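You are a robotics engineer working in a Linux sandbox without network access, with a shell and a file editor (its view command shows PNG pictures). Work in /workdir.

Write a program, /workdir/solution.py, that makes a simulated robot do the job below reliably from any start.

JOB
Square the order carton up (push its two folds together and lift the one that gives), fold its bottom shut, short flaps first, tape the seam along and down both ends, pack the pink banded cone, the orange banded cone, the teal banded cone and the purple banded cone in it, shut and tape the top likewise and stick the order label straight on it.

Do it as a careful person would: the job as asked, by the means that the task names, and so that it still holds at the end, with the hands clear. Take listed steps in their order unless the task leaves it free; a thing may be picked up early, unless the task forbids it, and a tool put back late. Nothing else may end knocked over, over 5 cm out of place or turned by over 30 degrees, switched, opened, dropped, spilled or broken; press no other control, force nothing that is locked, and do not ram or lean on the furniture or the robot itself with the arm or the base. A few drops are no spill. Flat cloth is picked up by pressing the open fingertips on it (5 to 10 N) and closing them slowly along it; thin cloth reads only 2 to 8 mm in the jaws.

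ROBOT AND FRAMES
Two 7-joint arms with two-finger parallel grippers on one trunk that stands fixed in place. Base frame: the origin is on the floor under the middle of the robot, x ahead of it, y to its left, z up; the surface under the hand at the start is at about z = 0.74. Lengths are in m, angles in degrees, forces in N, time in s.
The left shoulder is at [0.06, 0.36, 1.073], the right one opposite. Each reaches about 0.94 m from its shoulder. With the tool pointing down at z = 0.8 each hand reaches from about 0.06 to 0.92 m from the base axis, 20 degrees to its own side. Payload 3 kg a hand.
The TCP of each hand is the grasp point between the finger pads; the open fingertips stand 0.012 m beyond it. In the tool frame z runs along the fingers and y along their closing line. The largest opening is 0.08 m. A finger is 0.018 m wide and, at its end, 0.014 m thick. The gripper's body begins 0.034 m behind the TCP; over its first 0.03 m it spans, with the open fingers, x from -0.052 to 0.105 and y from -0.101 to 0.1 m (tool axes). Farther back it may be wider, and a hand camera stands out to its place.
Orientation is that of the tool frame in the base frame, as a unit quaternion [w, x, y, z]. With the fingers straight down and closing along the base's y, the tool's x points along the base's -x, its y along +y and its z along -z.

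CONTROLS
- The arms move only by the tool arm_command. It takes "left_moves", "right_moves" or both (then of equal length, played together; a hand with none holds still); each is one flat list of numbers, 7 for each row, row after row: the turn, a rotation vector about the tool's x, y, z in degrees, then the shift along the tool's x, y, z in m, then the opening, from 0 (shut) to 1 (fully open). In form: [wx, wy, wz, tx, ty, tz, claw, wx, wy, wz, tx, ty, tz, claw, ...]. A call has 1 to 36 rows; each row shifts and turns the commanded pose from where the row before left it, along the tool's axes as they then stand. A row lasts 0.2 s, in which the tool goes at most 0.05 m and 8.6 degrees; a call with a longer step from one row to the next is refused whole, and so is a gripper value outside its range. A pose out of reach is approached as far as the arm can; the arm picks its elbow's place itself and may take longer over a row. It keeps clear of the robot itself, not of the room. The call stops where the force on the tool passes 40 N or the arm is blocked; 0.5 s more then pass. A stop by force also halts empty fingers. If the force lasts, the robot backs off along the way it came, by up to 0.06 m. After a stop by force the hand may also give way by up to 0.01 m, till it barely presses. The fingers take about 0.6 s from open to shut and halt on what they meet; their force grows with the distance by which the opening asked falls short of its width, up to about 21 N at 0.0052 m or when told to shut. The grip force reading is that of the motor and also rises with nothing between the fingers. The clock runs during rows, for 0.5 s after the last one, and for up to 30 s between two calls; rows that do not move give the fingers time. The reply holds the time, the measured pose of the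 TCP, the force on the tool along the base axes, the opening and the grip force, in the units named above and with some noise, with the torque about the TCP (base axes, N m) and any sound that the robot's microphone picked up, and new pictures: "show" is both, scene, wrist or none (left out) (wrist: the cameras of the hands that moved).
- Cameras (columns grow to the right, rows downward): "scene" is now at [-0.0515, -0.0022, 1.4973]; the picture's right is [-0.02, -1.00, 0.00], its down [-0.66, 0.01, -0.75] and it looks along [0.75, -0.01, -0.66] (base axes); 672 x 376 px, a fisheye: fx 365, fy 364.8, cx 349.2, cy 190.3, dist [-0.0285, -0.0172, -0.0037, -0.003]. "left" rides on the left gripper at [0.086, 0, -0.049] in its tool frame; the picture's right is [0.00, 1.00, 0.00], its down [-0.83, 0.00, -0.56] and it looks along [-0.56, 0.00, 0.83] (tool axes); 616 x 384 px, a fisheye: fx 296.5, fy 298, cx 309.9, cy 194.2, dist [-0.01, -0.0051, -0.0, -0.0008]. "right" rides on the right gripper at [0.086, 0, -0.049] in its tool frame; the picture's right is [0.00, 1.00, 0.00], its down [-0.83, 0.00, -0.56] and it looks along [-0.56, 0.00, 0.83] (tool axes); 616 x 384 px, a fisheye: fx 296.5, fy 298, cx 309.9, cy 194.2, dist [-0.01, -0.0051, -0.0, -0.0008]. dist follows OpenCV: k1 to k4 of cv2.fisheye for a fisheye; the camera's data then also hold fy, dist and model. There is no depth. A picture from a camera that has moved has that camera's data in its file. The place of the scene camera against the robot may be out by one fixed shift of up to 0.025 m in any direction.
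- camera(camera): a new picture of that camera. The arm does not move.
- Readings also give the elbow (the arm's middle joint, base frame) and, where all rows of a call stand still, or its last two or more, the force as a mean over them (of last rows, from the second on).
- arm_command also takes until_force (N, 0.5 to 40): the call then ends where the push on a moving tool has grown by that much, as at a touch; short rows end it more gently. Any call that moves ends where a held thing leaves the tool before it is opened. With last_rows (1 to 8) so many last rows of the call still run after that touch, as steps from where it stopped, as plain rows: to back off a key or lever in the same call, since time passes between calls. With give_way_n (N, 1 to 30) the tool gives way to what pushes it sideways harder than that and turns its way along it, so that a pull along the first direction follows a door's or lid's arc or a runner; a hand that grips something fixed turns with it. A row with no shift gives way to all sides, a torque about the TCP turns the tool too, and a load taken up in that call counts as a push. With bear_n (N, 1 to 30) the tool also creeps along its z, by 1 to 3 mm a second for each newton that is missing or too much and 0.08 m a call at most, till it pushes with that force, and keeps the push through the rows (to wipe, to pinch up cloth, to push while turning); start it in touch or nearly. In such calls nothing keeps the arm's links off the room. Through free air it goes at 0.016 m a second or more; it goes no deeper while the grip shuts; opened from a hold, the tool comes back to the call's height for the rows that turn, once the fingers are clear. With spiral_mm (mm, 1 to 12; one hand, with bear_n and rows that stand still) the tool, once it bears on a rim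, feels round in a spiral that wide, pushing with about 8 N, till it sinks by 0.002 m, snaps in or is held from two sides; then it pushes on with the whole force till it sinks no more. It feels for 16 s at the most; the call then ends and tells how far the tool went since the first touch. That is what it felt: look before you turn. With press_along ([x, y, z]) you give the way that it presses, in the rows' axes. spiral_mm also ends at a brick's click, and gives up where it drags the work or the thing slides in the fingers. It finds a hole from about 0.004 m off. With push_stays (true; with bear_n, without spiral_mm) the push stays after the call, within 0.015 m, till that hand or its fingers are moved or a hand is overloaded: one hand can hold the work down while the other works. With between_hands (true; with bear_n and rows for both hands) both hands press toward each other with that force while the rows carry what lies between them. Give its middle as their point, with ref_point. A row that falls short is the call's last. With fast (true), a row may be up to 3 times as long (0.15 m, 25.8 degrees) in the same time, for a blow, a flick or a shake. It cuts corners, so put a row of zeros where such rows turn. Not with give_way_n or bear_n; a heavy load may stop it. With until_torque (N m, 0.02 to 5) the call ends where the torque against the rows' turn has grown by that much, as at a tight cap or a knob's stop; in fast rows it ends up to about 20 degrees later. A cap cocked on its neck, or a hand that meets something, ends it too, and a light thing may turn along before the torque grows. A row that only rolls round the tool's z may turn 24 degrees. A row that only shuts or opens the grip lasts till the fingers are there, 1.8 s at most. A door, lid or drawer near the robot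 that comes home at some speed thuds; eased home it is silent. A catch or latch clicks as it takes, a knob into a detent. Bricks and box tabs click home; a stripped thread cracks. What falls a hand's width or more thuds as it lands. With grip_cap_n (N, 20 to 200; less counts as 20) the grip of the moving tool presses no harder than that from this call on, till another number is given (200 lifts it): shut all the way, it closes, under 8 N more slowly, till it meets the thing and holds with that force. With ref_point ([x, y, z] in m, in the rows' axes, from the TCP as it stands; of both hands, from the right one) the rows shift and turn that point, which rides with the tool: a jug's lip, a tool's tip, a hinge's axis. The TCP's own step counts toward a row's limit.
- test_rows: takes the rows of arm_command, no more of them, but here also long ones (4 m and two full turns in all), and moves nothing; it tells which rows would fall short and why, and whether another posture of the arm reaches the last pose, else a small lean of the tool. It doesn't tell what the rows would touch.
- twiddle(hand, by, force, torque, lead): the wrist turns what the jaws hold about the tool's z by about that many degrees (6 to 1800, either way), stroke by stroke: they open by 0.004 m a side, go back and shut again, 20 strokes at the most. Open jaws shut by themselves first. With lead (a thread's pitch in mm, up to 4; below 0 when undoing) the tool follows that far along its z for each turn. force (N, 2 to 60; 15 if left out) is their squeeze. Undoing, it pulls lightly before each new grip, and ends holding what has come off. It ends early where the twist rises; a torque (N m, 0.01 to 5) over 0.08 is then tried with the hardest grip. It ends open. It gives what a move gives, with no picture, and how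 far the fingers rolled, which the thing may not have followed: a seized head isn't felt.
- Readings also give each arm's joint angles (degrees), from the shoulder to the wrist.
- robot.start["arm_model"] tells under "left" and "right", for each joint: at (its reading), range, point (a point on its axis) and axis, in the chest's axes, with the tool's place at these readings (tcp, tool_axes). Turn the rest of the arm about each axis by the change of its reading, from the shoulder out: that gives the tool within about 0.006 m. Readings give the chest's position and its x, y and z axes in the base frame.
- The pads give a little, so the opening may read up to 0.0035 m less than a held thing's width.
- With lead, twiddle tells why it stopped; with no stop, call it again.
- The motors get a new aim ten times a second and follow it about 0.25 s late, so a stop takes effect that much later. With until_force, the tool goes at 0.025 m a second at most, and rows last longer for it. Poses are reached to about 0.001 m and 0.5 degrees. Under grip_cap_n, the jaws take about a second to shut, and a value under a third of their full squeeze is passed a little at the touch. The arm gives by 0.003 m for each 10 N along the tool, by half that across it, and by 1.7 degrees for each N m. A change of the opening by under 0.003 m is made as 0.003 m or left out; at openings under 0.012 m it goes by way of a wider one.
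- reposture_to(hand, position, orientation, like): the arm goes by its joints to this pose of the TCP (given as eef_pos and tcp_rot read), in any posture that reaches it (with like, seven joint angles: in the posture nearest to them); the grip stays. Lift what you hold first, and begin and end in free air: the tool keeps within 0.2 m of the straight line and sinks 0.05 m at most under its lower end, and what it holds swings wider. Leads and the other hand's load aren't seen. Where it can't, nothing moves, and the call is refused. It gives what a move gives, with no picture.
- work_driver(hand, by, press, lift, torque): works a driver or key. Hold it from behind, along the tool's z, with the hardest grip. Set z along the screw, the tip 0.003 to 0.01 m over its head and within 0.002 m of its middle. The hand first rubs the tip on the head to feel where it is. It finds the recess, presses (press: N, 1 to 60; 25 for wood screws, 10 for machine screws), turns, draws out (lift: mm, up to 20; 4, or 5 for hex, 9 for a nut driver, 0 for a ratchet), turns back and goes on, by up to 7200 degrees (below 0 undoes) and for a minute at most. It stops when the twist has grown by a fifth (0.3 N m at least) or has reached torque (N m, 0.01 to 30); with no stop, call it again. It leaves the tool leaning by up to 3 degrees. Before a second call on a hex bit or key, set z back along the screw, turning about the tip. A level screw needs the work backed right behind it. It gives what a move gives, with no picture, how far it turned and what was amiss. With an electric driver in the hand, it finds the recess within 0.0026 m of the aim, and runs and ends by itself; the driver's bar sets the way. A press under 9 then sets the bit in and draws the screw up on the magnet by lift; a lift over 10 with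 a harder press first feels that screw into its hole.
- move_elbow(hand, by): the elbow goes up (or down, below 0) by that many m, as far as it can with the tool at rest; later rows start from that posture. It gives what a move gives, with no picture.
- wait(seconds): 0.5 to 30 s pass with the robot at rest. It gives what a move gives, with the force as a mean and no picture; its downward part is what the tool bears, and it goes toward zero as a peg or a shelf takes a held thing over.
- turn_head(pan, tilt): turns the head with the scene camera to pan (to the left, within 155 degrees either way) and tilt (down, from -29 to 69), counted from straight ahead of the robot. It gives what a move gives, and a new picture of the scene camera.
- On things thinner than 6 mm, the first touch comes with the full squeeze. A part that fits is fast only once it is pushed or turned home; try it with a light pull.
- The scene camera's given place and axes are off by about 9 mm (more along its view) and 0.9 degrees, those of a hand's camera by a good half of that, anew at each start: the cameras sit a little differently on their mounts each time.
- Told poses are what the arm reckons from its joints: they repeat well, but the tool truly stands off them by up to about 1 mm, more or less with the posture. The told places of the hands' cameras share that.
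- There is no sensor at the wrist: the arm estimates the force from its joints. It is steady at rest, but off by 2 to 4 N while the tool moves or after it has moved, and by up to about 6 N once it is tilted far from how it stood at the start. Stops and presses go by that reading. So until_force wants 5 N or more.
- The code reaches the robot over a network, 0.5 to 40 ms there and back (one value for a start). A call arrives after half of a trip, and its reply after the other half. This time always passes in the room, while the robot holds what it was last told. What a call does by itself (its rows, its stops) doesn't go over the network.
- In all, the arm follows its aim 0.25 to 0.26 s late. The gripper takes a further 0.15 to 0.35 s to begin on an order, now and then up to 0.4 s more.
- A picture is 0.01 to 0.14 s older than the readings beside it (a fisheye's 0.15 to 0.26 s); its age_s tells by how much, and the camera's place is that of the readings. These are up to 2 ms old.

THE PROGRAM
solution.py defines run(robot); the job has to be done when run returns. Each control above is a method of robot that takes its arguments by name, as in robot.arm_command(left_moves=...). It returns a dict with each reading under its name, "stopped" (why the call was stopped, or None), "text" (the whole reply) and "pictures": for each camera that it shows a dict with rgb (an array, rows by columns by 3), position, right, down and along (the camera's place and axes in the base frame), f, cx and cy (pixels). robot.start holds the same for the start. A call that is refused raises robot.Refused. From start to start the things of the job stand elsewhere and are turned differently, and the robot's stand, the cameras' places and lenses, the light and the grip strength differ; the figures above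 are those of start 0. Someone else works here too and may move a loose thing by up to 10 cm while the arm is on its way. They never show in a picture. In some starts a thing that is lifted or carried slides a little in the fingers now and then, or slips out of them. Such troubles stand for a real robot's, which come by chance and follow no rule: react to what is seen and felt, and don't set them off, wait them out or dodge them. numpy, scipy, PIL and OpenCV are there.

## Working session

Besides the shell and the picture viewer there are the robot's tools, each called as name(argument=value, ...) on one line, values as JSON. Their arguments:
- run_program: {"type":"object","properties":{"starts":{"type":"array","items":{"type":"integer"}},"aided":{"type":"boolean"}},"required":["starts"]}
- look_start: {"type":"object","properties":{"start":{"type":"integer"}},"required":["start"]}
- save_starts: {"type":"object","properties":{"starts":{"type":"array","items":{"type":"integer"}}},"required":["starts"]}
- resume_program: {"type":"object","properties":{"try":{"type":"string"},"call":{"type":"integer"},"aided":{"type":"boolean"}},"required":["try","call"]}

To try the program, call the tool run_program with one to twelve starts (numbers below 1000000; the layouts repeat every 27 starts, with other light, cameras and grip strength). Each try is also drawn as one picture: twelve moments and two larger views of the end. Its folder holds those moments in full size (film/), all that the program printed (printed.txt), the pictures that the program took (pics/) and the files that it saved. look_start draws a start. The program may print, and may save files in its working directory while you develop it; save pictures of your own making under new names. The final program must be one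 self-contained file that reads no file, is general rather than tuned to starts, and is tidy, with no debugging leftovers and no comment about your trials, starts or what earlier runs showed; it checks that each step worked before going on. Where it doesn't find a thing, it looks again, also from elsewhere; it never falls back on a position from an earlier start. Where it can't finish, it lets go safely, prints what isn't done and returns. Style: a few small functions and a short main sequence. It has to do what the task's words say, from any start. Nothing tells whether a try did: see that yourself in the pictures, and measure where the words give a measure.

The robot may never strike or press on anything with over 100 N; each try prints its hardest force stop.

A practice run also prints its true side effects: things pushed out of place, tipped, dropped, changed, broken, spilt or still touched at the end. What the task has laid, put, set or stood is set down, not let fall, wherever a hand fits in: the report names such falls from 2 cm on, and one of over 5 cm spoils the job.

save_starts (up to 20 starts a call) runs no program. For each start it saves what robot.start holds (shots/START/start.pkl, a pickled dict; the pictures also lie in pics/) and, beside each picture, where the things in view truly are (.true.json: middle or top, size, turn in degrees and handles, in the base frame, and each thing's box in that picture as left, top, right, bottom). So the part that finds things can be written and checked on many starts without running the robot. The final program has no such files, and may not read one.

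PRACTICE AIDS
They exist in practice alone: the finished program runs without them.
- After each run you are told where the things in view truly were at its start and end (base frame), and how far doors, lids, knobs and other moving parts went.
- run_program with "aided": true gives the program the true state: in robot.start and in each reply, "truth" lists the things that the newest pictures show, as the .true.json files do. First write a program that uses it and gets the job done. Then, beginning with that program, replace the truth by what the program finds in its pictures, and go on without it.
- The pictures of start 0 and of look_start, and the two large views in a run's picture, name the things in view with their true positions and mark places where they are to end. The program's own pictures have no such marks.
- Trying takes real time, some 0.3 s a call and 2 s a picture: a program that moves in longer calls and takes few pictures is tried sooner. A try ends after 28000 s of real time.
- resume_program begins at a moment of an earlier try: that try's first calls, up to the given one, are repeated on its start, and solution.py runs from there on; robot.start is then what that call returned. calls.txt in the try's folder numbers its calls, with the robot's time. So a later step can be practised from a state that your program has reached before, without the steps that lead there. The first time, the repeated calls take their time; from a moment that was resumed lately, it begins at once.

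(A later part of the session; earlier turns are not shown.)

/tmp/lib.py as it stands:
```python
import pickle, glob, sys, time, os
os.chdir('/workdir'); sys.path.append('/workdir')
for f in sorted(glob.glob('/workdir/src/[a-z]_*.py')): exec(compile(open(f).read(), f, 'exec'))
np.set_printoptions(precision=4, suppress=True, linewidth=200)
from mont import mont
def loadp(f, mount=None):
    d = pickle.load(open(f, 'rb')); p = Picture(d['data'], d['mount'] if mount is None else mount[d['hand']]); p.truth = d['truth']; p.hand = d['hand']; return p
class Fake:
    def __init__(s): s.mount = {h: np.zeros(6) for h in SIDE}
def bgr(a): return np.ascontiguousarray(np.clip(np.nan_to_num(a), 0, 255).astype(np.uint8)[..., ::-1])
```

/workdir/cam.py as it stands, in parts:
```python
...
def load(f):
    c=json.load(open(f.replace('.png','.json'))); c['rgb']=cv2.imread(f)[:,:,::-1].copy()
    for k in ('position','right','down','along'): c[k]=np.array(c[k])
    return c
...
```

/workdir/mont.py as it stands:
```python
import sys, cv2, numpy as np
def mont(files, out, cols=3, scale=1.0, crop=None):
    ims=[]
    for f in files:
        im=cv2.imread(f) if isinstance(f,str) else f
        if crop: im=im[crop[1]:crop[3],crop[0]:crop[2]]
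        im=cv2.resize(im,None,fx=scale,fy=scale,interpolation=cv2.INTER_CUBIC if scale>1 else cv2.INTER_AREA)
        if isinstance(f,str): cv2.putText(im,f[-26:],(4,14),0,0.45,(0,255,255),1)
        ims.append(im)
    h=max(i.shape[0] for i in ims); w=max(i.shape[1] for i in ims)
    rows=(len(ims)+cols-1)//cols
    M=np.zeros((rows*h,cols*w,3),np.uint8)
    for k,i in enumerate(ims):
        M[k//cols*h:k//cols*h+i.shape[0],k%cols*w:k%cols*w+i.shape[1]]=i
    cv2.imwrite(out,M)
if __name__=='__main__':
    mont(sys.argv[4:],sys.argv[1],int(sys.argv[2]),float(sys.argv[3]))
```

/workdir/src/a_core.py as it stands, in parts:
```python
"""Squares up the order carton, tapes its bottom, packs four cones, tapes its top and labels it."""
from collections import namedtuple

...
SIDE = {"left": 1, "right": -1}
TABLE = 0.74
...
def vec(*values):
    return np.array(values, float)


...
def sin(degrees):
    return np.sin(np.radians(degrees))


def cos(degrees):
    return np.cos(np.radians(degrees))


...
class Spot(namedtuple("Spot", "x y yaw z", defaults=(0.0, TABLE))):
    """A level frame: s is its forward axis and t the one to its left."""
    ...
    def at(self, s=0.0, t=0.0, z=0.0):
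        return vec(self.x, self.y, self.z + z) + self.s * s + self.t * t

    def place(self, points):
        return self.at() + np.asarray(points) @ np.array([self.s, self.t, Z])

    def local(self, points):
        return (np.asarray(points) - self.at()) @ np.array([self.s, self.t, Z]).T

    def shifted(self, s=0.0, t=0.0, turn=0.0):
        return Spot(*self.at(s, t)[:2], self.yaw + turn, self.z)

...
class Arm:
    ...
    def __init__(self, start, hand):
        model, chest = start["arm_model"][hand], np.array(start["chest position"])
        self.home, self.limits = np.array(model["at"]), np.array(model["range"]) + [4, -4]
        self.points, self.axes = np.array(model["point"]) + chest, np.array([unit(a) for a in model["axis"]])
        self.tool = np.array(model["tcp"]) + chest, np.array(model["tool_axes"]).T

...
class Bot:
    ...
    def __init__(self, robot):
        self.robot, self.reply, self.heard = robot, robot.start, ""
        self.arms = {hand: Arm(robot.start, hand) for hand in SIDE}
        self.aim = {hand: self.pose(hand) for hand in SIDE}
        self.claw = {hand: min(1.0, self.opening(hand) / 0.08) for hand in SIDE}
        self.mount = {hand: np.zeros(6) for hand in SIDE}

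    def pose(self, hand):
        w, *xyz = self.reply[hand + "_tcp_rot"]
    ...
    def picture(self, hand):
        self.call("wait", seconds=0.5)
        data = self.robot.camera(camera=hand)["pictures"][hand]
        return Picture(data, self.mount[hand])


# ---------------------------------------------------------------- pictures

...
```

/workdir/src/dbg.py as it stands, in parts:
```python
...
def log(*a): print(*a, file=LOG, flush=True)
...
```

View /workdir/v/a.png

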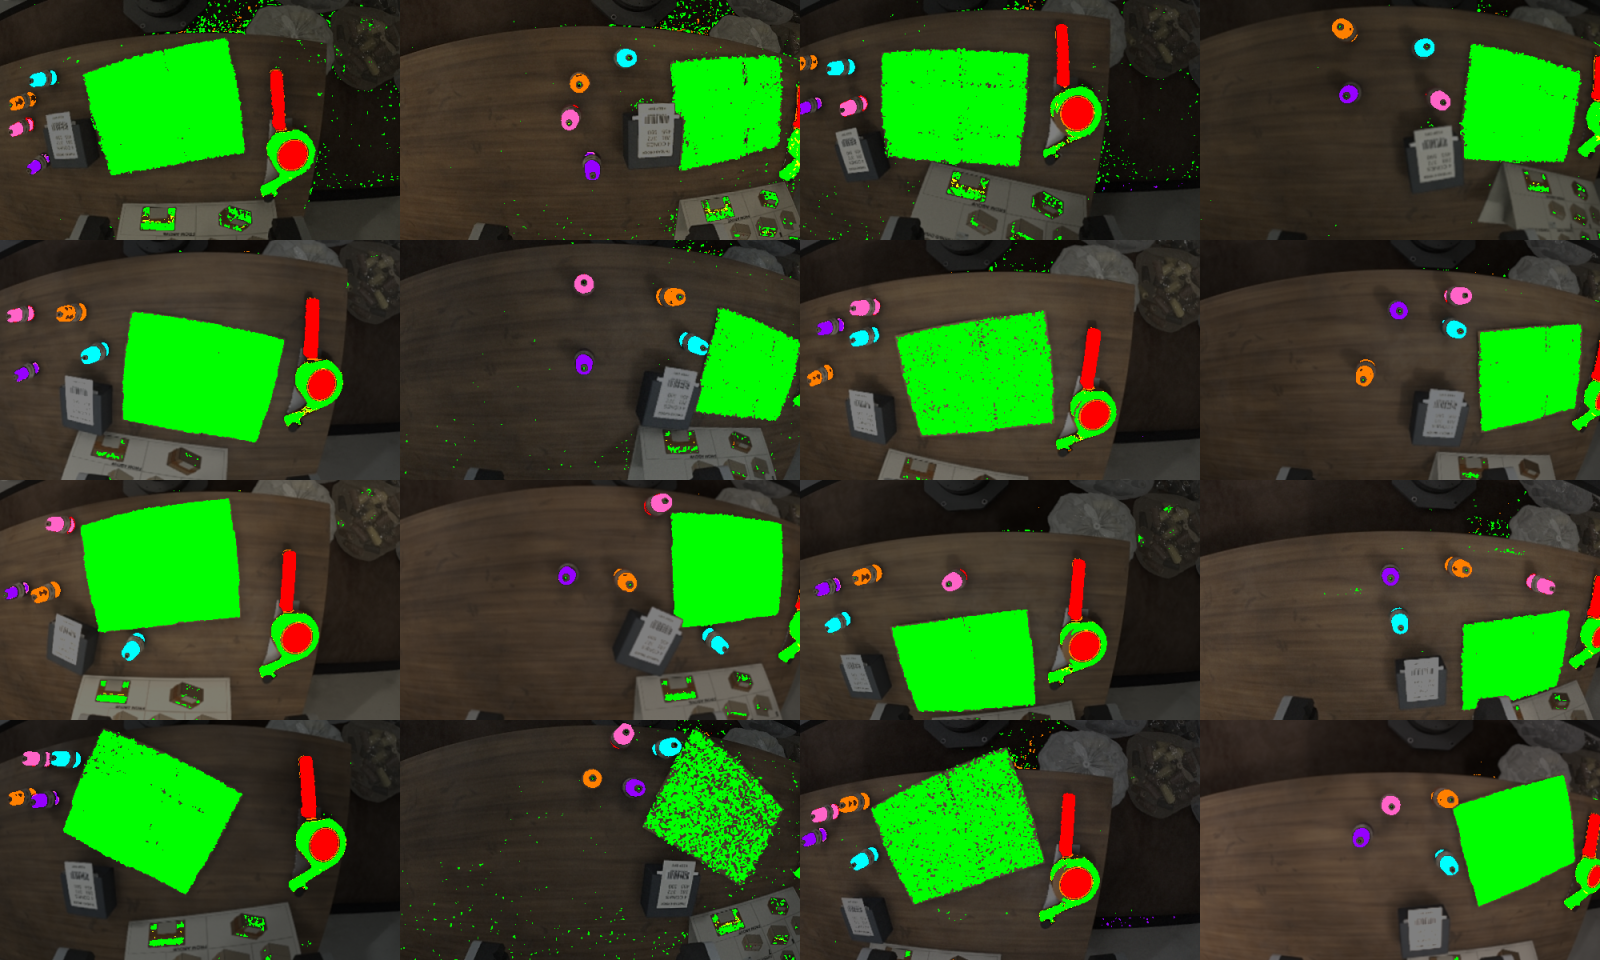

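```bash
cd /workdir; python3 - <<'EOF'
import re
s=open('src/a_core.py').read()
i=s.index('# ---------------------------------------------------------------- pictures')
pic=s[i:]; s=s[:i].rstrip()+'\n'
s=s.replace("        self.mount = {hand: np.zeros(6) for hand in SIDE}\n","        self.mount = {hand: np.zeros(6) for hand in SIDE}\n        self.white = {hand: np.zeros(3) for hand in SIDE}\n")
s=s.replace("return Picture(data, self.mount[hand])","return Picture(data, self.mount[hand], self.white[hand])")
open('src/a_core.py','w').write(s)
b=open('src/b_see.py').read()
open('/tmp/calib.txt','w').write(b)
EOF
cat > src/b_see.py <<'EOF'


# ---------------------------------------------------------------- pictures

HUES = {"pink": (19, 13, 0.3), "orange": (-34, 11, 0.5), "teal": (182, 35, 0.15), "purple": (55, 25, 0.18),
        "red": (-7, 11, 0.4), "card": (-63, 8, 0.28), "wood": (-46, 9, 0.15)}
WOOD = vec(4.88, 4.67, 4.44)     # log of the table's colour in neutral light
FINGER_ROW = 292                 # the fingers hide what is below this row of a hand's picture


def blur(image, width):
    return cv2.GaussianBlur(np.asarray(image, np.float32), (0, 0), width)


def level_grid(z, step, xs=(0.25, 1.0), ys=(-0.75, 0.7)):
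    x, y = np.meshgrid(np.arange(*xs, step), np.arange(*ys, step), indexing="ij")
    return np.stack([x, y, np.full_like(x, z)], -1)


class Picture:
    """A fisheye picture; mount is the camera's true turn and shift from its told place, white its colour cast."""

    def __init__(self, data, mount, white):
        self.data, self.layers = data, {}
        self.colour = (np.log(np.asarray(data["rgb"], np.float32) + 4) - white).astype(np.float32)
        axes = np.array([data["right"], data["down"], data["along"]], float).T
        self.eye = np.array(data["position"]) + axes @ mount[3:]
        self.axes = axes @ Rotation.from_rotvec(mount[:3]).as_matrix()

    def pixels(self, points):
        seen = ((np.asarray(points) - self.eye) @ self.axes).astype(np.float32)
        radius = np.hypot(seen[..., :1], seen[..., 1:2]) + 1e-9
        angle = np.minimum(np.arctan2(radius, seen[..., 2:]), 1.5)
        stretch = np.polyval(np.float32([*self.data["dist"][::-1], 1]), angle * angle)
        focal, centre = np.float32([[self.data["f"], self.data["fy"]], [self.data["cx"], self.data["cy"]]])
        return centre + focal * seen[..., :2] * (angle * stretch / radius)

    @staticmethod
    def read(image, pixels):
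        """The image's values at the pixels; nan where it shows nothing of the room."""
        flat = np.resize(pixels, (pixels.size // 2000 + 1, 1000, 2))
        values = cv2.remap(image[:FINGER_ROW], flat, None, cv2.INTER_LINEAR, borderValue=[np.nan] * 4)
        return values.reshape(flat.size // 2, -1)[:pixels.size // 2].reshape(pixels.shape[:-1] + image.shape[2:])

    def sample(self, points, name=None):
        return self.read(self.colour if name is None else self.mask(name), self.pixels(points))

    def mask(self, name):
        if name not in self.layers:
            red, green, blue = cv2.split(blur(self.colour, 0.8))
            depth, hue = cv2.cartToPolar(red - green, blue - green, angleInDegrees=True)
            if name in HUES:
                middle, width, least = HUES[name]
                mask = (np.abs((hue - middle + 180) % 360 - 180) < width) & (depth > least)
            else:
                mask = (depth < 0.2) & (green > WOOD[1] + 0.25 if name == "white" else green < WOOD[1] + 0.25)
            self.layers[name] = blur(mask, 0.8)
        return self.layers[name]

    def contrast(self, lines, width):
        """How strong an edge lies along each line (points on the last axis but one), from 0 to 1."""
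        if width not in self.layers:
            self.layers[width] = [slope * width for slope in np.gradient(blur(self.colour, width), axis=(1, 0))]
        pixels = self.pixels(lines)
        along, middles = np.diff(pixels, axis=-2), (pixels[..., 1:, :] + pixels[..., :-1, :]) / 2
        along /= np.linalg.norm(along, axis=-1, keepdims=True) + 1e-6
        rightward, downward = (self.read(slope, middles) for slope in self.layers[width])
        strength = np.linalg.norm((rightward * along[..., 1:] - downward * along[..., :1]).mean(-2), axis=-1)
        return strength / (strength + 0.1)


def grain(picture, grid, width):
    """The table's grain on the grid, how it changes with the camera's mount, and where it is seen."""
    rays, grey = grid - picture.eye, np.nan_to_num(picture.sample(grid).mean(-1))
    wood = (-rays[..., 2] > 0.6 * np.linalg.norm(rays, axis=-1)) & (np.abs(grey - WOOD.mean()) < 0.55)
    wood &= blur(np.nan_to_num(picture.sample(grid, "wood") + picture.sample(grid, "card")), 1) > 0.5
    wood = ndimage.binary_erosion(wood, iterations=3)
    fine = [blur(grey * wood, w) / (blur(wood, w) + 1e-6) for w in (width, 3 * width)]
    slope = np.stack(np.gradient(fine[0] - fine[1], grid[1, 0, 0] - grid[0, 0, 0]), -1)
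    pull = np.dstack([slope, -(slope * rays[..., :2]).sum(-1) / rays[..., 2]])
    change = -np.dstack([np.cross(rays, pull) @ picture.axes, pull @ picture.axes])
    return fine[0] - fine[1], change, wood & (blur(wood, 1.5 * width) > 0.9)


def calibrate(bot, shots):
    """Finds the hand cameras' colour casts and true mounts from the table in the shots (hand, camera's data)."""
    hands, prior = list(SIDE), np.tile([1 / 0.008] * 3 + [1 / 0.005] * 3, 2) ** 2
    for hand in hands:
        table = level_grid(TABLE, 0.01, (0.45, 0.8), (-0.7, 0.5))
        colours = [Picture(data, np.zeros(6), 0).sample(table) for owner, data in shots if owner == hand]
        bot.white[hand] = np.nanmedian(colours, (0, 1, 2)) - WOOD
    for step, width in [(0.006, 1.5)] * 4 + [(0.004, 1.0)] * 5 + [(0.003, 0.8)] * 5:
        grid = level_grid(TABLE, step)
        maps = [(hands.index(hand), *grain(Picture(data, bot.mount[hand], bot.white[hand]), grid, width))
                for hand, data in shots]
        mounts = np.concatenate([bot.mount[hand] for hand in hands])
        normal, side = np.diag(prior), -prior * mounts
        for (a, fine_a, change_a, seen_a), (b, fine_b, change_b, seen_b) in combinations(maps, 2):
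            both = seen_a & seen_b
            error, jacobian = (fine_a - fine_b)[both], np.zeros((both.sum(), 12))
            jacobian[:, 6 * a:6 * a + 6] += change_a[both]
            jacobian[:, 6 * b:6 * b + 6] -= change_b[both]
            weight = 0.02 / (0.012 ** 2 + error ** 2)
            normal, side = normal + jacobian.T * weight @ jacobian, side - jacobian.T @ (weight * error)
        bot.mount.update(zip(hands, (mounts + 1.6 * np.linalg.solve(normal, side)).reshape(2, 6)))


# ---------------------------------------------------------------- shapes

Shape = namedtuple("Shape", "patches lines")   # points of each colour, and edges, in a thing's own frame
Fit = namedtuple("Fit", "spot angle cover sharpness")


def match(pictures, shapes, tries, width):
    """Scores tries (x, y, yaw, angle) of a shape given at the angles 0, 90 and 180; also each one's cover and edges."""
    weights = np.column_stack([1 + cos(tries[:, 3]) - sin(tries[:, 3]), 2 * sin(tries[:, 3]),
                               1 - cos(tries[:, 3]) - sin(tries[:, 3])]) / 2
    turns = Rotation.from_euler("z", -tries[:, 2:3], degrees=True).as_matrix()

    def placed(parts):
        points = (weights @ np.reshape(parts, (3, -1))).reshape(len(tries), -1, 3) @ turns
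        points += np.insert(tries[:, None, :2], 2, TABLE, -1)
        return points.reshape((len(tries),) + np.shape(parts)[1:])

    def tally(values, even):
        seen = (~np.isnan(values)).sum((0, 2))
        return np.nansum(values - even, (0, 2)) / values.shape[2], np.nansum(values, (0, 2)) / np.maximum(seen, 1)

    covers = []
    for name in shapes[0].patches:
        points = placed([shape.patches[name] for shape in shapes])
        covers.append(tally(np.array([picture.sample(points, name) for picture in pictures]), 0.4))
    score, cover = np.mean(covers, 0)
    if not width:
        return score, cover, 0 * cover
    lines = placed([shape.lines for shape in shapes])
    edge, sharpness = tally(np.array([picture.contrast(lines, width) for picture in pictures]), 0.2)
    return score + 2 * edge, cover, sharpness


def locate(pictures, shape, guess, spread, angles=(0, 0)):
    """Where shape(angle) best fits the pictures, within spread (x, y, yaw) of the guess."""
    random, shapes = np.random.default_rng(1), [shape(angle) for angle in (0, 90, 180)]
    low, high = vec(*vec(*guess[:3]) - spread, angles[0]), vec(*vec(*guess[:3]) + spread, angles[1])
    tries = random.uniform(low, high, (int(np.clip(np.prod((high - low) / [0.02, 0.02, 20, 30] + 1), 400, 9000)), 4))
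    for size, width in zip(0.72 ** np.arange(13), [0, 4, 4, 4, 2, 2, 2, 2, 1, 1, 1, 1, 1]):
        score, cover, sharpness = match(pictures, shapes, tries, width)
        order = np.argsort(-score)[:int(4 + 50 * size)]
        best = tries[order]
        steps = random.normal(size=(360, 4)) * [0.012, 0.012, 8, 12] * size
        tries = np.vstack([best, np.clip(np.resize(best, steps.shape) + steps, low, high)])
    return Fit(Spot(*best[0, :3]), best[0, 3], cover[order[0]], sharpness[order[0]])


def outline(*corners, piece=0.04):
    """A run of straight edges, cut into lines of four points."""
    lines = []
    for a, b in zip(corners, corners[1:]):
        knots = np.linspace(a, b, max(1, round(np.linalg.norm(np.subtract(a, b)) / piece)) + 1)
        lines += [np.linspace(p, q, 4) for p, q in zip(knots, knots[1:])]
    return lines


def ring(centre, radius, count=8):
    angles = np.arange(count)[:, None] * 360 / count
    return centre + radius * (X * cos(angles) + Y * sin(angles))


def circle(centre, radius):
    points = ring(centre, radius, 18)
    return [np.roll(points, -n, 0)[:4] for n in range(0, 18, 3)]


def lattice(xs, ys, z):
    return [vec(x, y, z) for x in xs for y in ys]


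def rectangle(xs, ys, z):
    return outline(*[vec(xs[i], ys[j], z) for i, j in ((0, 0), (1, 0), (1, 1), (0, 1), (0, 0))])


def cone_shape(colour):
    yarn = np.vstack([ring(Z * 0.095, 0.0125), ring(Z * 0.085, 0.013), ring(Z * 0.01, 0.018)])
    return lambda _: Shape({colour: yarn}, circle(Z * 0.095, 0.016) + circle(Z * 0.095, 0.0068))


def gun_shape(_):
    """The tape gun on its side, from the middle of its roller."""
    hub = vec(-0.108, 0.057, 0.055)
    return Shape({"red": [*ring(hub, 0.028), *lattice(np.linspace(-0.27, -0.18, 4), (0.027, 0.039), 0.04)]},
                 circle(hub, 0.038) + circle(hub, 0.055) + rectangle((-0.293, -0.17), (0.022, 0.044), 0.042))


def label_shape(_):
    """The label on its feeder."""
    white = lattice((-0.05, -0.038, 0, 0.025, 0.05), (-0.032, 0.032), 0.075)
    slate = lattice((-0.015, 0.02, 0.05), (-0.049, 0.049), 0.075) + lattice([0.07], (-0.04, 0, 0.04), 0.075)
    return Shape({"white": white, "slate": slate}, rectangle((-0.057, 0.057), (-0.038, 0.038), 0.075))


def leaflet_shape(_):
    """The standing leaflet's face, from the middle of its foot."""
    def face(t, height):
        return vec(0.51 * height, t, height)
    white = [face(t, 0.006) for t in np.linspace(-0.2, 0.2, 9)] + [face(t, h) for t in (-0.2, 0.2) for h in (0.05, 0.1, 0.15)]
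    table = lattice([-0.012], np.linspace(-0.2, 0.2, 9), 0) + lattice([0], (-0.225, 0.225), 0)
    return Shape({"white": white, "wood": table},
                 outline(face(-0.21, 0.2), face(-0.21, 0), face(0.21, 0), face(0.21, 0.2)))


def table_shape(_):
    """The table's front edge."""
    return Shape({"wood": lattice((0.01, 0.03, 0.06), np.linspace(-0.7, 0.45, 12), 0)},
                 outline(-0.7 * Y, 0.45 * Y, piece=0.06))


def lying_shape(angle):
    """The carton on its long wall, opened by that angle, from the middle of its flat outline."""
    left = vec(0, 0.182, 0.003)
    ridge = left + 0.152 * (Z * sin(angle) - Y * cos(angle)) + Z * 0.004
    right = ridge - Y * 0.212
    card = [a + (b - a) * k + X * s for a, b in ((left, ridge), (ridge, right)) for k in (0.08, 0.5, 0.92)
            for s in (-0.125, -0.04, 0.04, 0.125)]
    rim = [corner + X * s for s, corners in ((0.135, (left, ridge, right)), (-0.135, (right, ridge, left))) for corner in corners]
    return Shape({"card": card}, outline(*rim, rim[0]))
EOF
sed -i 's/^from collections import namedtuple/from collections import namedtuple\nfrom itertools import combinations/' src/a_core.py
python3 - <<'EOF'
s=open('/tmp/lib.py').read()
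s=s[:s.index('def loadp')]+'''
def loadp(f, b=None):
    d = pickle.load(open(f, 'rb')); h = d['hand']; p = Picture(d['data'], d['mount'] if b is None else b.mount[h], d.get('white', 0) if b is None else b.white[h]); p.truth = d['truth']; p.hand = h; return p
class Fake:
    def __init__(s): s.mount = {h: np.zeros(6) for h in SIDE}; s.white = {}
def bgr(a): return np.ascontiguousarray(np.clip(np.nan_to_num(a), 0, 255).astype(np.uint8)[..., ::-1])
def draw(p, items, k=1):
    im = cv2.resize(bgr(p.data['rgb']), None, fx=k, fy=k, interpolation=cv2.INTER_CUBIC)
    for shape, spot in items:
        for l in shape.lines: cv2.polylines(im, [np.int32(((p.pixels(spot.place(l)) + .5) * k - .5) * 16)], False, (0, 255, 0), 1, cv2.LINE_AA, 4)
    return im
'''
open('/tmp/lib.py','w').write(s)
EOF
cat > /tmp/c5.py <<'EOF'
exec(open('/tmp/lib.py').read())
ims=[]; B={}
for d in sorted(glob.glob('runs/047_*')):
    F=sorted(glob.glob(d+'/p0*.pkl')); P=[loadp(f) for f in F]; b=Fake(); t=time.time()
    calibrate(b,[(p.hand,p.data) for p in P]); B[d]=b.__dict__; P=[loadp(f,b) for f in F]; T={}; t1=time.time()-t
    for p in P: T.update(p.truth)
    print(d, *[np.round(b.mount[h]*1000,1) for h in SIDE]); items=[]; out=''
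    def do(name,shape,guess,spread,true=None,angles=(0,0)):
        global out
        f=locate(P,shape,guess,spread,angles); items.append((shape(f.angle),f.spot))
        e=vec(*f.spot[:3]) if true is None else vec(*true.local(f.spot.at())[:2],f.spot.yaw-true.yaw)
        out+=' %s %.1f,%.1f,%.1f c%.2f s%.2f |'%(name,*(e*[1000,1000,1]),f.cover,f.sharpness)
    for n in ('pink','orange','teal','purple'): do(n[:2],cone_shape(n),(.6,0,0),(.35,.7,0),Spot(*T[n+' banded cone']['centre'][:2]))
    out+='\n'
    g=T['red tape gun']; do('gun',gun_shape,(.7,.3,0),(.25,.3,40),Spot(*g['centre'][:2],g['yaw']).shifted(.1405,-.0495))
    l=T['order label']; do('lab',label_shape,(.65,-.1,0),(.25,.4,45),Spot(*l['centre'][:2],l['yaw']+90))
    i=T['order carton inside']; do('flat',lying_shape,(.6,.1,0),(.25,.3,45),Spot(*i['top'][:2],i['yaw']+90).shifted(.055,-.075),(2,2))
    do('leaf',leaflet_shape,(.85,.1,0),(.2,.3,25)); do('tab',table_shape,(.4,0,0),(.17,0,12))
    print(out, '%.0f %.0f'%(t1,time.time()-t)); ims.append(draw(P[0],items))
pickle.dump(B,open('/tmp/mounts.pkl','wb')); mont(ims,'v/a.png',3,.9)
EOF
python3 /tmp/c5.py
```

```text
runs/047_start10 [  4.5   0.2  -2.8   5.1  -1.5 -12.5] [-9.2  2.2 -5.4  1.5  0.2  5.5]
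 pi -0.6,3.8,0.0 c0.56 s0.50 | or 2.5,-0.3,0.0 c0.67 s0.45 | te 2.7,-1.2,0.0 c0.67 s0.51 | pu -4.9,1.3,0.0 c0.47 s0.48 |
 gun 0.7,-1.8,0.5 c0.94 s0.63 | lab -0.7,-1.3,0.1 c1.00 s0.82 | flat -1.9,-4.4,-0.4 c0.97 s0.57 | leaf 767.9,214.8,3.9 c0.87 s0.76 | tab 346.9,0.0,0.2 c0.79 s0.78 | 3 6
runs/047_start12 [  3.3   3.2   1.    0.2  -1.4 -13.1] [ 2.8 -0.8 -1.   0.2 -0.1 11.6]
 pi -3.0,-1.7,0.0 c0.69 s0.48 | or 2.2,2.8,0.0 c0.61 s0.45 | te 1.2,-0.1,0.0 c0.68 s0.49 | pu 448.6,901.3,0.0 c0.00 s0.39 |
 gun 2.5,3.2,0.9 c0.94 s0.62 | lab -2.8,0.6,0.5 c1.00 s0.83 | flat -3.1,-1.5,0.1 c0.98 s0.58 | leaf 703.0,250.6,-12.0 c0.81 s0.70 | tab 294.7,0.0,0.1 c0.90 s0.71 | 3 6
runs/047_start13 [ 7.1  1.9 -2.9  0.3 -6.8 -1. ] [-11.   -7.4  14.1   4.8   0.2   7.6]
 pi 1.3,3.6,0.0 c0.65 s0.49 | or 0.6,-3.1,0.0 c0.69 s0.52 | te -1.6,-2.8,0.0 c0.64 s0.53 | pu -1.7,0.7,0.0 c0.52 s0.48 |
 gun 3.9,-1.0,0.5 c0.93 s0.65 | lab -0.2,-1.0,-0.3 c1.00 s0.82 | flat -0.4,-2.0,0.2 c0.96 s0.57 | leaf 753.2,85.2,-6.1 c0.75 s0.67 | tab 296.4,0.0,-0.2 c0.98 s0.73 | 3 7
runs/047_start2 [  1.6  -3.4 -18.2  -2.8 -10.1   9.1] [-2.2  0.7 -1.2  2.2 -2.8  2.2]
 pi 2.2,-3.5,0.0 c0.54 s0.43 | or -1.8,3.3,0.0 c0.65 s0.45 | te 2.0,-2.5,0.0 c0.71 s0.49 | pu 3.5,1.4,0.0 c0.56 s0.46 |
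 gun -1.3,-2.5,1.1 c0.83 s0.59 | lab -2.1,0.1,0.2 c0.97 s0.74 | flat -2.3,-4.5,0.9 c1.00 s0.51 | leaf 838.1,91.4,-8.2 c0.96 s0.74 | tab 348.2,0.0,0.3 c0.91 s0.79 | 3 6
runs/047_start23 [ 5.6  2.   2.9  0.8 -6.6 -0.7] [-3.4  0.2 -4.4  3.4 -2.6  6.2]
 pi 3.4,-3.7,0.0 c0.57 s0.47 | or -0.1,-3.0,0.0 c0.70 s0.46 | te -3.5,-0.3,0.0 c0.61 s0.49 | pu 460.0,-391.9,0.0 c0.00 s0.10 |
 gun 2.7,0.5,1.0 c0.93 s0.62 | lab 0.6,-0.5,-0.3 c1.00 s0.79 | flat 0.3,0.7,0.3 c0.98 s0.57 | leaf 752.2,87.6,2.1 c0.95 s0.75 | tab 297.3,0.0,0.1 c0.82 s0.68 | 3 6
runs/047_start25 [ 0.2 -5.4 -6.1  3.5 -4.   2.1] [-2.5  0.9 -4.2  2.2  1.1 -3.2]
 pi -2.0,2.2,0.0 c0.61 s0.42 | or 2.0,-4.2,0.0 c0.65 s0.45 | te -2.7,0.6,0.0 c0.64 s0.48 | pu 459.0,758.0,0.0 c0.00 s0.19 |
 gun -1.1,1.8,1.5 c0.88 s0.59 | lab -3.1,2.1,1.0 c0.95 s0.72 | flat -5.0,-0.7,1.0 c0.96 s0.54 | leaf 867.9,216.5,12.2 c0.78 s0.64 | tab 396.3,0.0,0.4 c0.98 s0.78 | 3 6
runs/047_start26 [-0.2  1.8 -6.1  2.4 -0.8 13.6] [-7.3 -9.7  7.5  6.4  0.3  3.7]
 pi 3.7,2.0,0.0 c0.59 s0.54 | or 1.4,3.0,0.0 c0.69 s0.48 | te 1.5,-1.1,0.0 c0.65 s0.57 | pu 1.2,-0.2,0.0 c0.54 s0.52 |
 gun 3.4,-0.6,0.4 c0.95 s0.65 | lab -1.6,-0.0,0.3 c1.00 s0.81 | flat 0.2,-1.4,0.4 c0.92 s0.59 | leaf 739.9,237.9,10.2 c0.98 s0.76 | tab 296.9,0.0,-0.1 c0.75 s0.68 | 3 6
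runs/047_start6 [ -4.9   1.3 -20.6   4.7  -5.4  15.7] [ 2.8 12.4 -0.3  3.4 -5.   7.8]
 pi 2.0,1.3,0.0 c0.61 s0.42 | or 2.8,-4.1,0.0 c0.62 s0.49 | te -4.6,-3.4,0.0 c0.59 s0.46 | pu -1.2,4.3,0.0 c0.46 s0.42 |
 gun -1.2,-0.5,0.6 c0.93 s0.58 | lab -4.9,0.3,0.9 c0.91 s0.68 | flat -2.1,-2.2,0.3 c0.95 s0.53 | leaf 871.7,20.5,1.3 c0.81 s0.69 | tab 396.8,0.0,0.3 c0.75 s0.68 | 3 6
```

View /workdir/v/a.png

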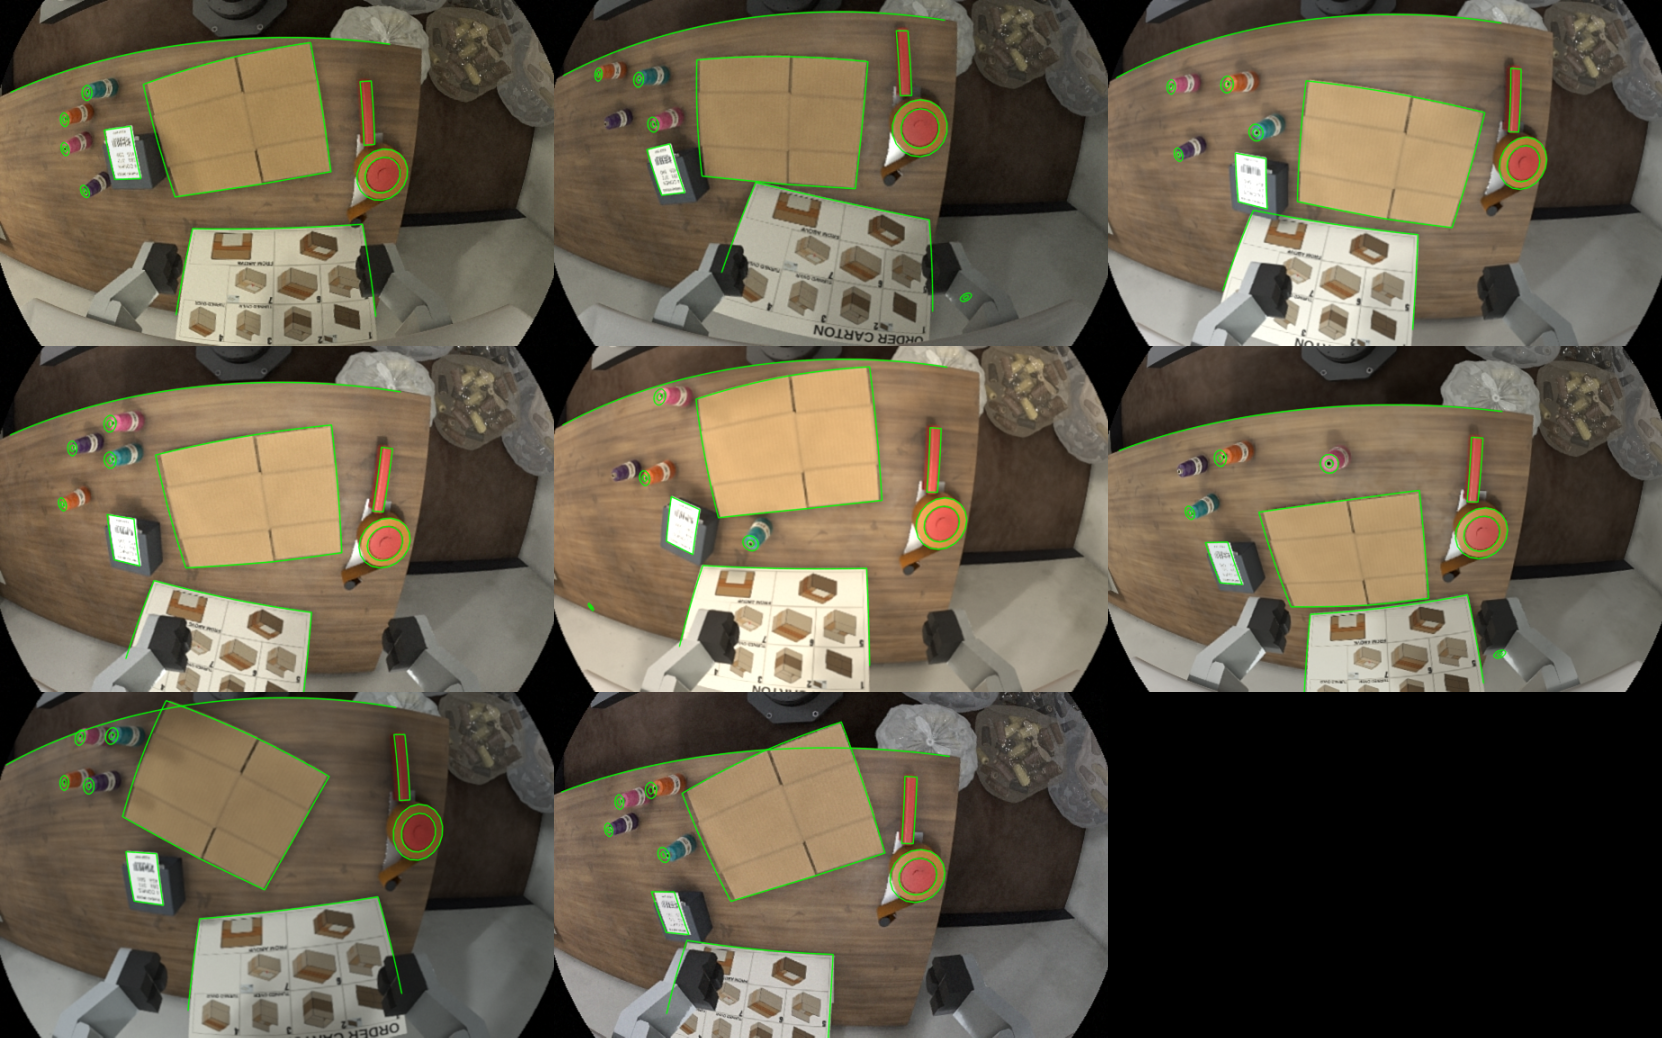

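```bash
cd /workdir; cat > /tmp/c6.py <<'EOF'
exec(open('/tmp/lib.py').read())
src=open('src/b_see.py').read()
V={'base':src,'nocard':src.replace(' + picture.sample(grid, "card")','')}
V['nocard_long']=V['nocard'].replace('[(0.003, 0.8)] * 5','[(0.003, 0.8)] * 5+[(0.002,0.9)]*6')
for name,s in V.items():
    exec(s); E=[]; B={}
    for d in sorted(glob.glob('runs/047_*')):
        F=sorted(glob.glob(d+'/p0*.pkl')); P=[loadp(f) for f in F]; b=Fake()
        calibrate(b,[(p.hand,p.data) for p in P]); P=[loadp(f,b) for f in F]; T={}; B[d]=b.__dict__
        for p in P: T.update(p.truth)
        l=T['order label']; true=Spot(*l['centre'][:2],l['yaw']+90); e=[]
        for p in P:
            f=locate([p],label_shape,true,(.015,.015,4))
            e.append((f.spot.at()-true.at())[:2]*1000 if f.cover>.8 and f.sharpness>.6 else vec(np.nan,np.nan))
        E.append(e); print(name,d[-7:],*[np.round(b.mount[h]*1000).astype(int) for h in SIDE],np.round(np.ravel(e),0))
    print(name,np.nanmean(E,(0,1)),np.sqrt(np.nanmean(np.square(E),(0,1))))
pickle.dump(B,open('/tmp/mounts.pkl','wb'))
ims=[]
for d in sorted(B)[:4]:
    b=Fake(); b.__dict__=B[d]; P=[loadp(f,b) for f in sorted(glob.glob(d+'/p0*.pkl'))]; T={}
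    for p in P: T.update(p.truth)
    for n in ('pink','orange','teal','purple'):
        for p in (P[3],P[5]): ims.append(bgr(np.exp(p.sample(level_grid(.835,.0005,(-.04,.04),(-.04,.04))+vec(*T[n+' banded cone']['centre'][:2],0)))))
mont(ims,'v/a.png',8,1)
EOF
python3 /tmp/c6.py
```

```text
base start10 [  4   0  -3   5  -2 -12] [-9  2 -5  2  0  6] [-2.  2. -1. -1. nan nan  0. -2. -2. 10. -1. -2.]
base start12 [  3   3   1   0  -1 -13] [ 3 -1 -1  0  0 12] [-3.  3. -3.  0. nan nan -3.  0. -2.  7. -2. -1.]
base start13 [ 7  2 -3  0 -7 -1] [-11  -7  14   5   0   8] [-2. -1. -1. -1. nan nan  0. -1. -0. -1. -0. -1.]
base _start2 [  2  -3 -18  -3 -10   9] [-2  1 -1  2 -3  2] [-2.  5. -2. -1. nan nan -2. -1. -1.  8. -2. -2.]
base start23 [ 6  2  3  1 -7 -1] [-3  0 -4  3 -3  6] [-1.  1. -0. -2. nan nan  0. -1.  1.  2.  0. -2.]
base start25 [ 0 -5 -6  3 -4  2] [-3  1 -4  2  1 -3] [-3.  8. -3.  0. nan nan -3. -0. -4.  9. -3. -0.]
base start26 [ 0  2 -6  2 -1 14] [ -7 -10   7   6   0   4] [-3.  1. -2. -0. -1.  6. -1. -2. -2.  2. -1. -1.]
base _start6 [ -5   1 -21   5  -5  16] [ 3 12  0  3 -5  8] [-5.  8. -5. -0. nan nan -5. -1. -6. 10. -4. -3.]
base [-1.9998  1.3188] [2.5476 3.993 ]
nocard start10 [  7   1   1   5   3 -17] [-9  3 -1  1  1  0] [-1. -1. -0.  0. nan nan  0. -1. nan nan -0.  0.]
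nocard start12 [  6   3   4   0   3 -17] [ 3  0  2 -1  1  7] [-2. -0. -2.  1. nan nan -2.  0. -0.  4. -2.  1.]
nocard start13 [10  2  1  0 -3 -3] [-11  -5  15   3   0   6] [ 0. -2. -0. -1. nan nan  0. -0.  2. -1.  0.  0.]
nocard _start2 [  6  -2 -13  -3  -4   2] [-3  0  3  2 -2 -5] [ 0. -0.  0.  1. nan nan  0.  1.  4.  3.  0.  1.]
nocard start23 [ 8  1  6  1 -4 -4] [-2  1 -1  2 -1  3] [ 1. -2.  1. -1. nan nan  1. -1.  2. -1.  1. -0.]
nocard start25 [ 3 -5  0  3  1 -5] [ -4   0  -2   2   2 -12] [-0.  0.  0.  1. nan nan  0.  1.  1.  1.  0.  1.]
nocard start26 [ 3  2 -5  3  3 10] [-7 -9  9  6  1 -2] [-1. -1. -1.  1. -1.  2. -0.  0.  1.  1. -0.  1.]
nocard _start6 [ -1   4 -15   4   1   5] [ 1 11  4  4 -4 -3] [ 1. -0.  1. -0. nan nan  0. -0.  2.  0.  1. -0.]
nocard [0.2055 0.2201] [1.1338 1.174 ]
nocard_long start10 [  7   1   1   5   3 -17] [-9  3 -1  1  1  0] [-0. -1. -0.  0. nan nan  0. -1. nan nan -0.  0.]
nocard_long start12 [  6   4   4   0   3 -17] [ 3  0  2 -1  1  7] [-2.  0. -2.  1. nan nan -2.  0.  0.  4. -2.  1.]
nocard_long start13 [10  1  1  1 -3 -2] [-11  -5  16   3   0   6] [ 0. -2. -0. -1. nan nan  0. -1.  1. -1.  0.  0.]
nocard_long _start2 [  6  -2 -13  -3  -4   2] [-3  0  3  2 -2 -5] [-0.  0.  0.  1. nan nan  0.  1.  4.  3.  0.  1.]
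nocard_long start23 [ 7  2  6  1 -4 -4] [-2  1 -1  2 -1  3] [ 1. -2.  1. -1. nan nan  1. -1.  3. -1.  1. -0.]
nocard_long start25 [ 3 -5  0  3  1 -5] [ -4   0  -2   2   2 -12] [-0.  1.  0.  1. nan nan  0.  1.  1.  2.  0.  1.]
nocard_long start26 [ 3  2 -4  3  3 10] [-8 -9  9  6  1 -2] [-1. -1. -1.  1. -1.  2. -1.  0.  1.  1. -0.  1.]
nocard_long _start6 [ -1   4 -15   4   1   5] [ 1 11  4  4 -4 -3] [ 1. -0.  1.  0. nan nan  1. -0.  2.  1.  1. -0.]
nocard_long [0.2324 0.2648] [1.1342 1.1841]
```

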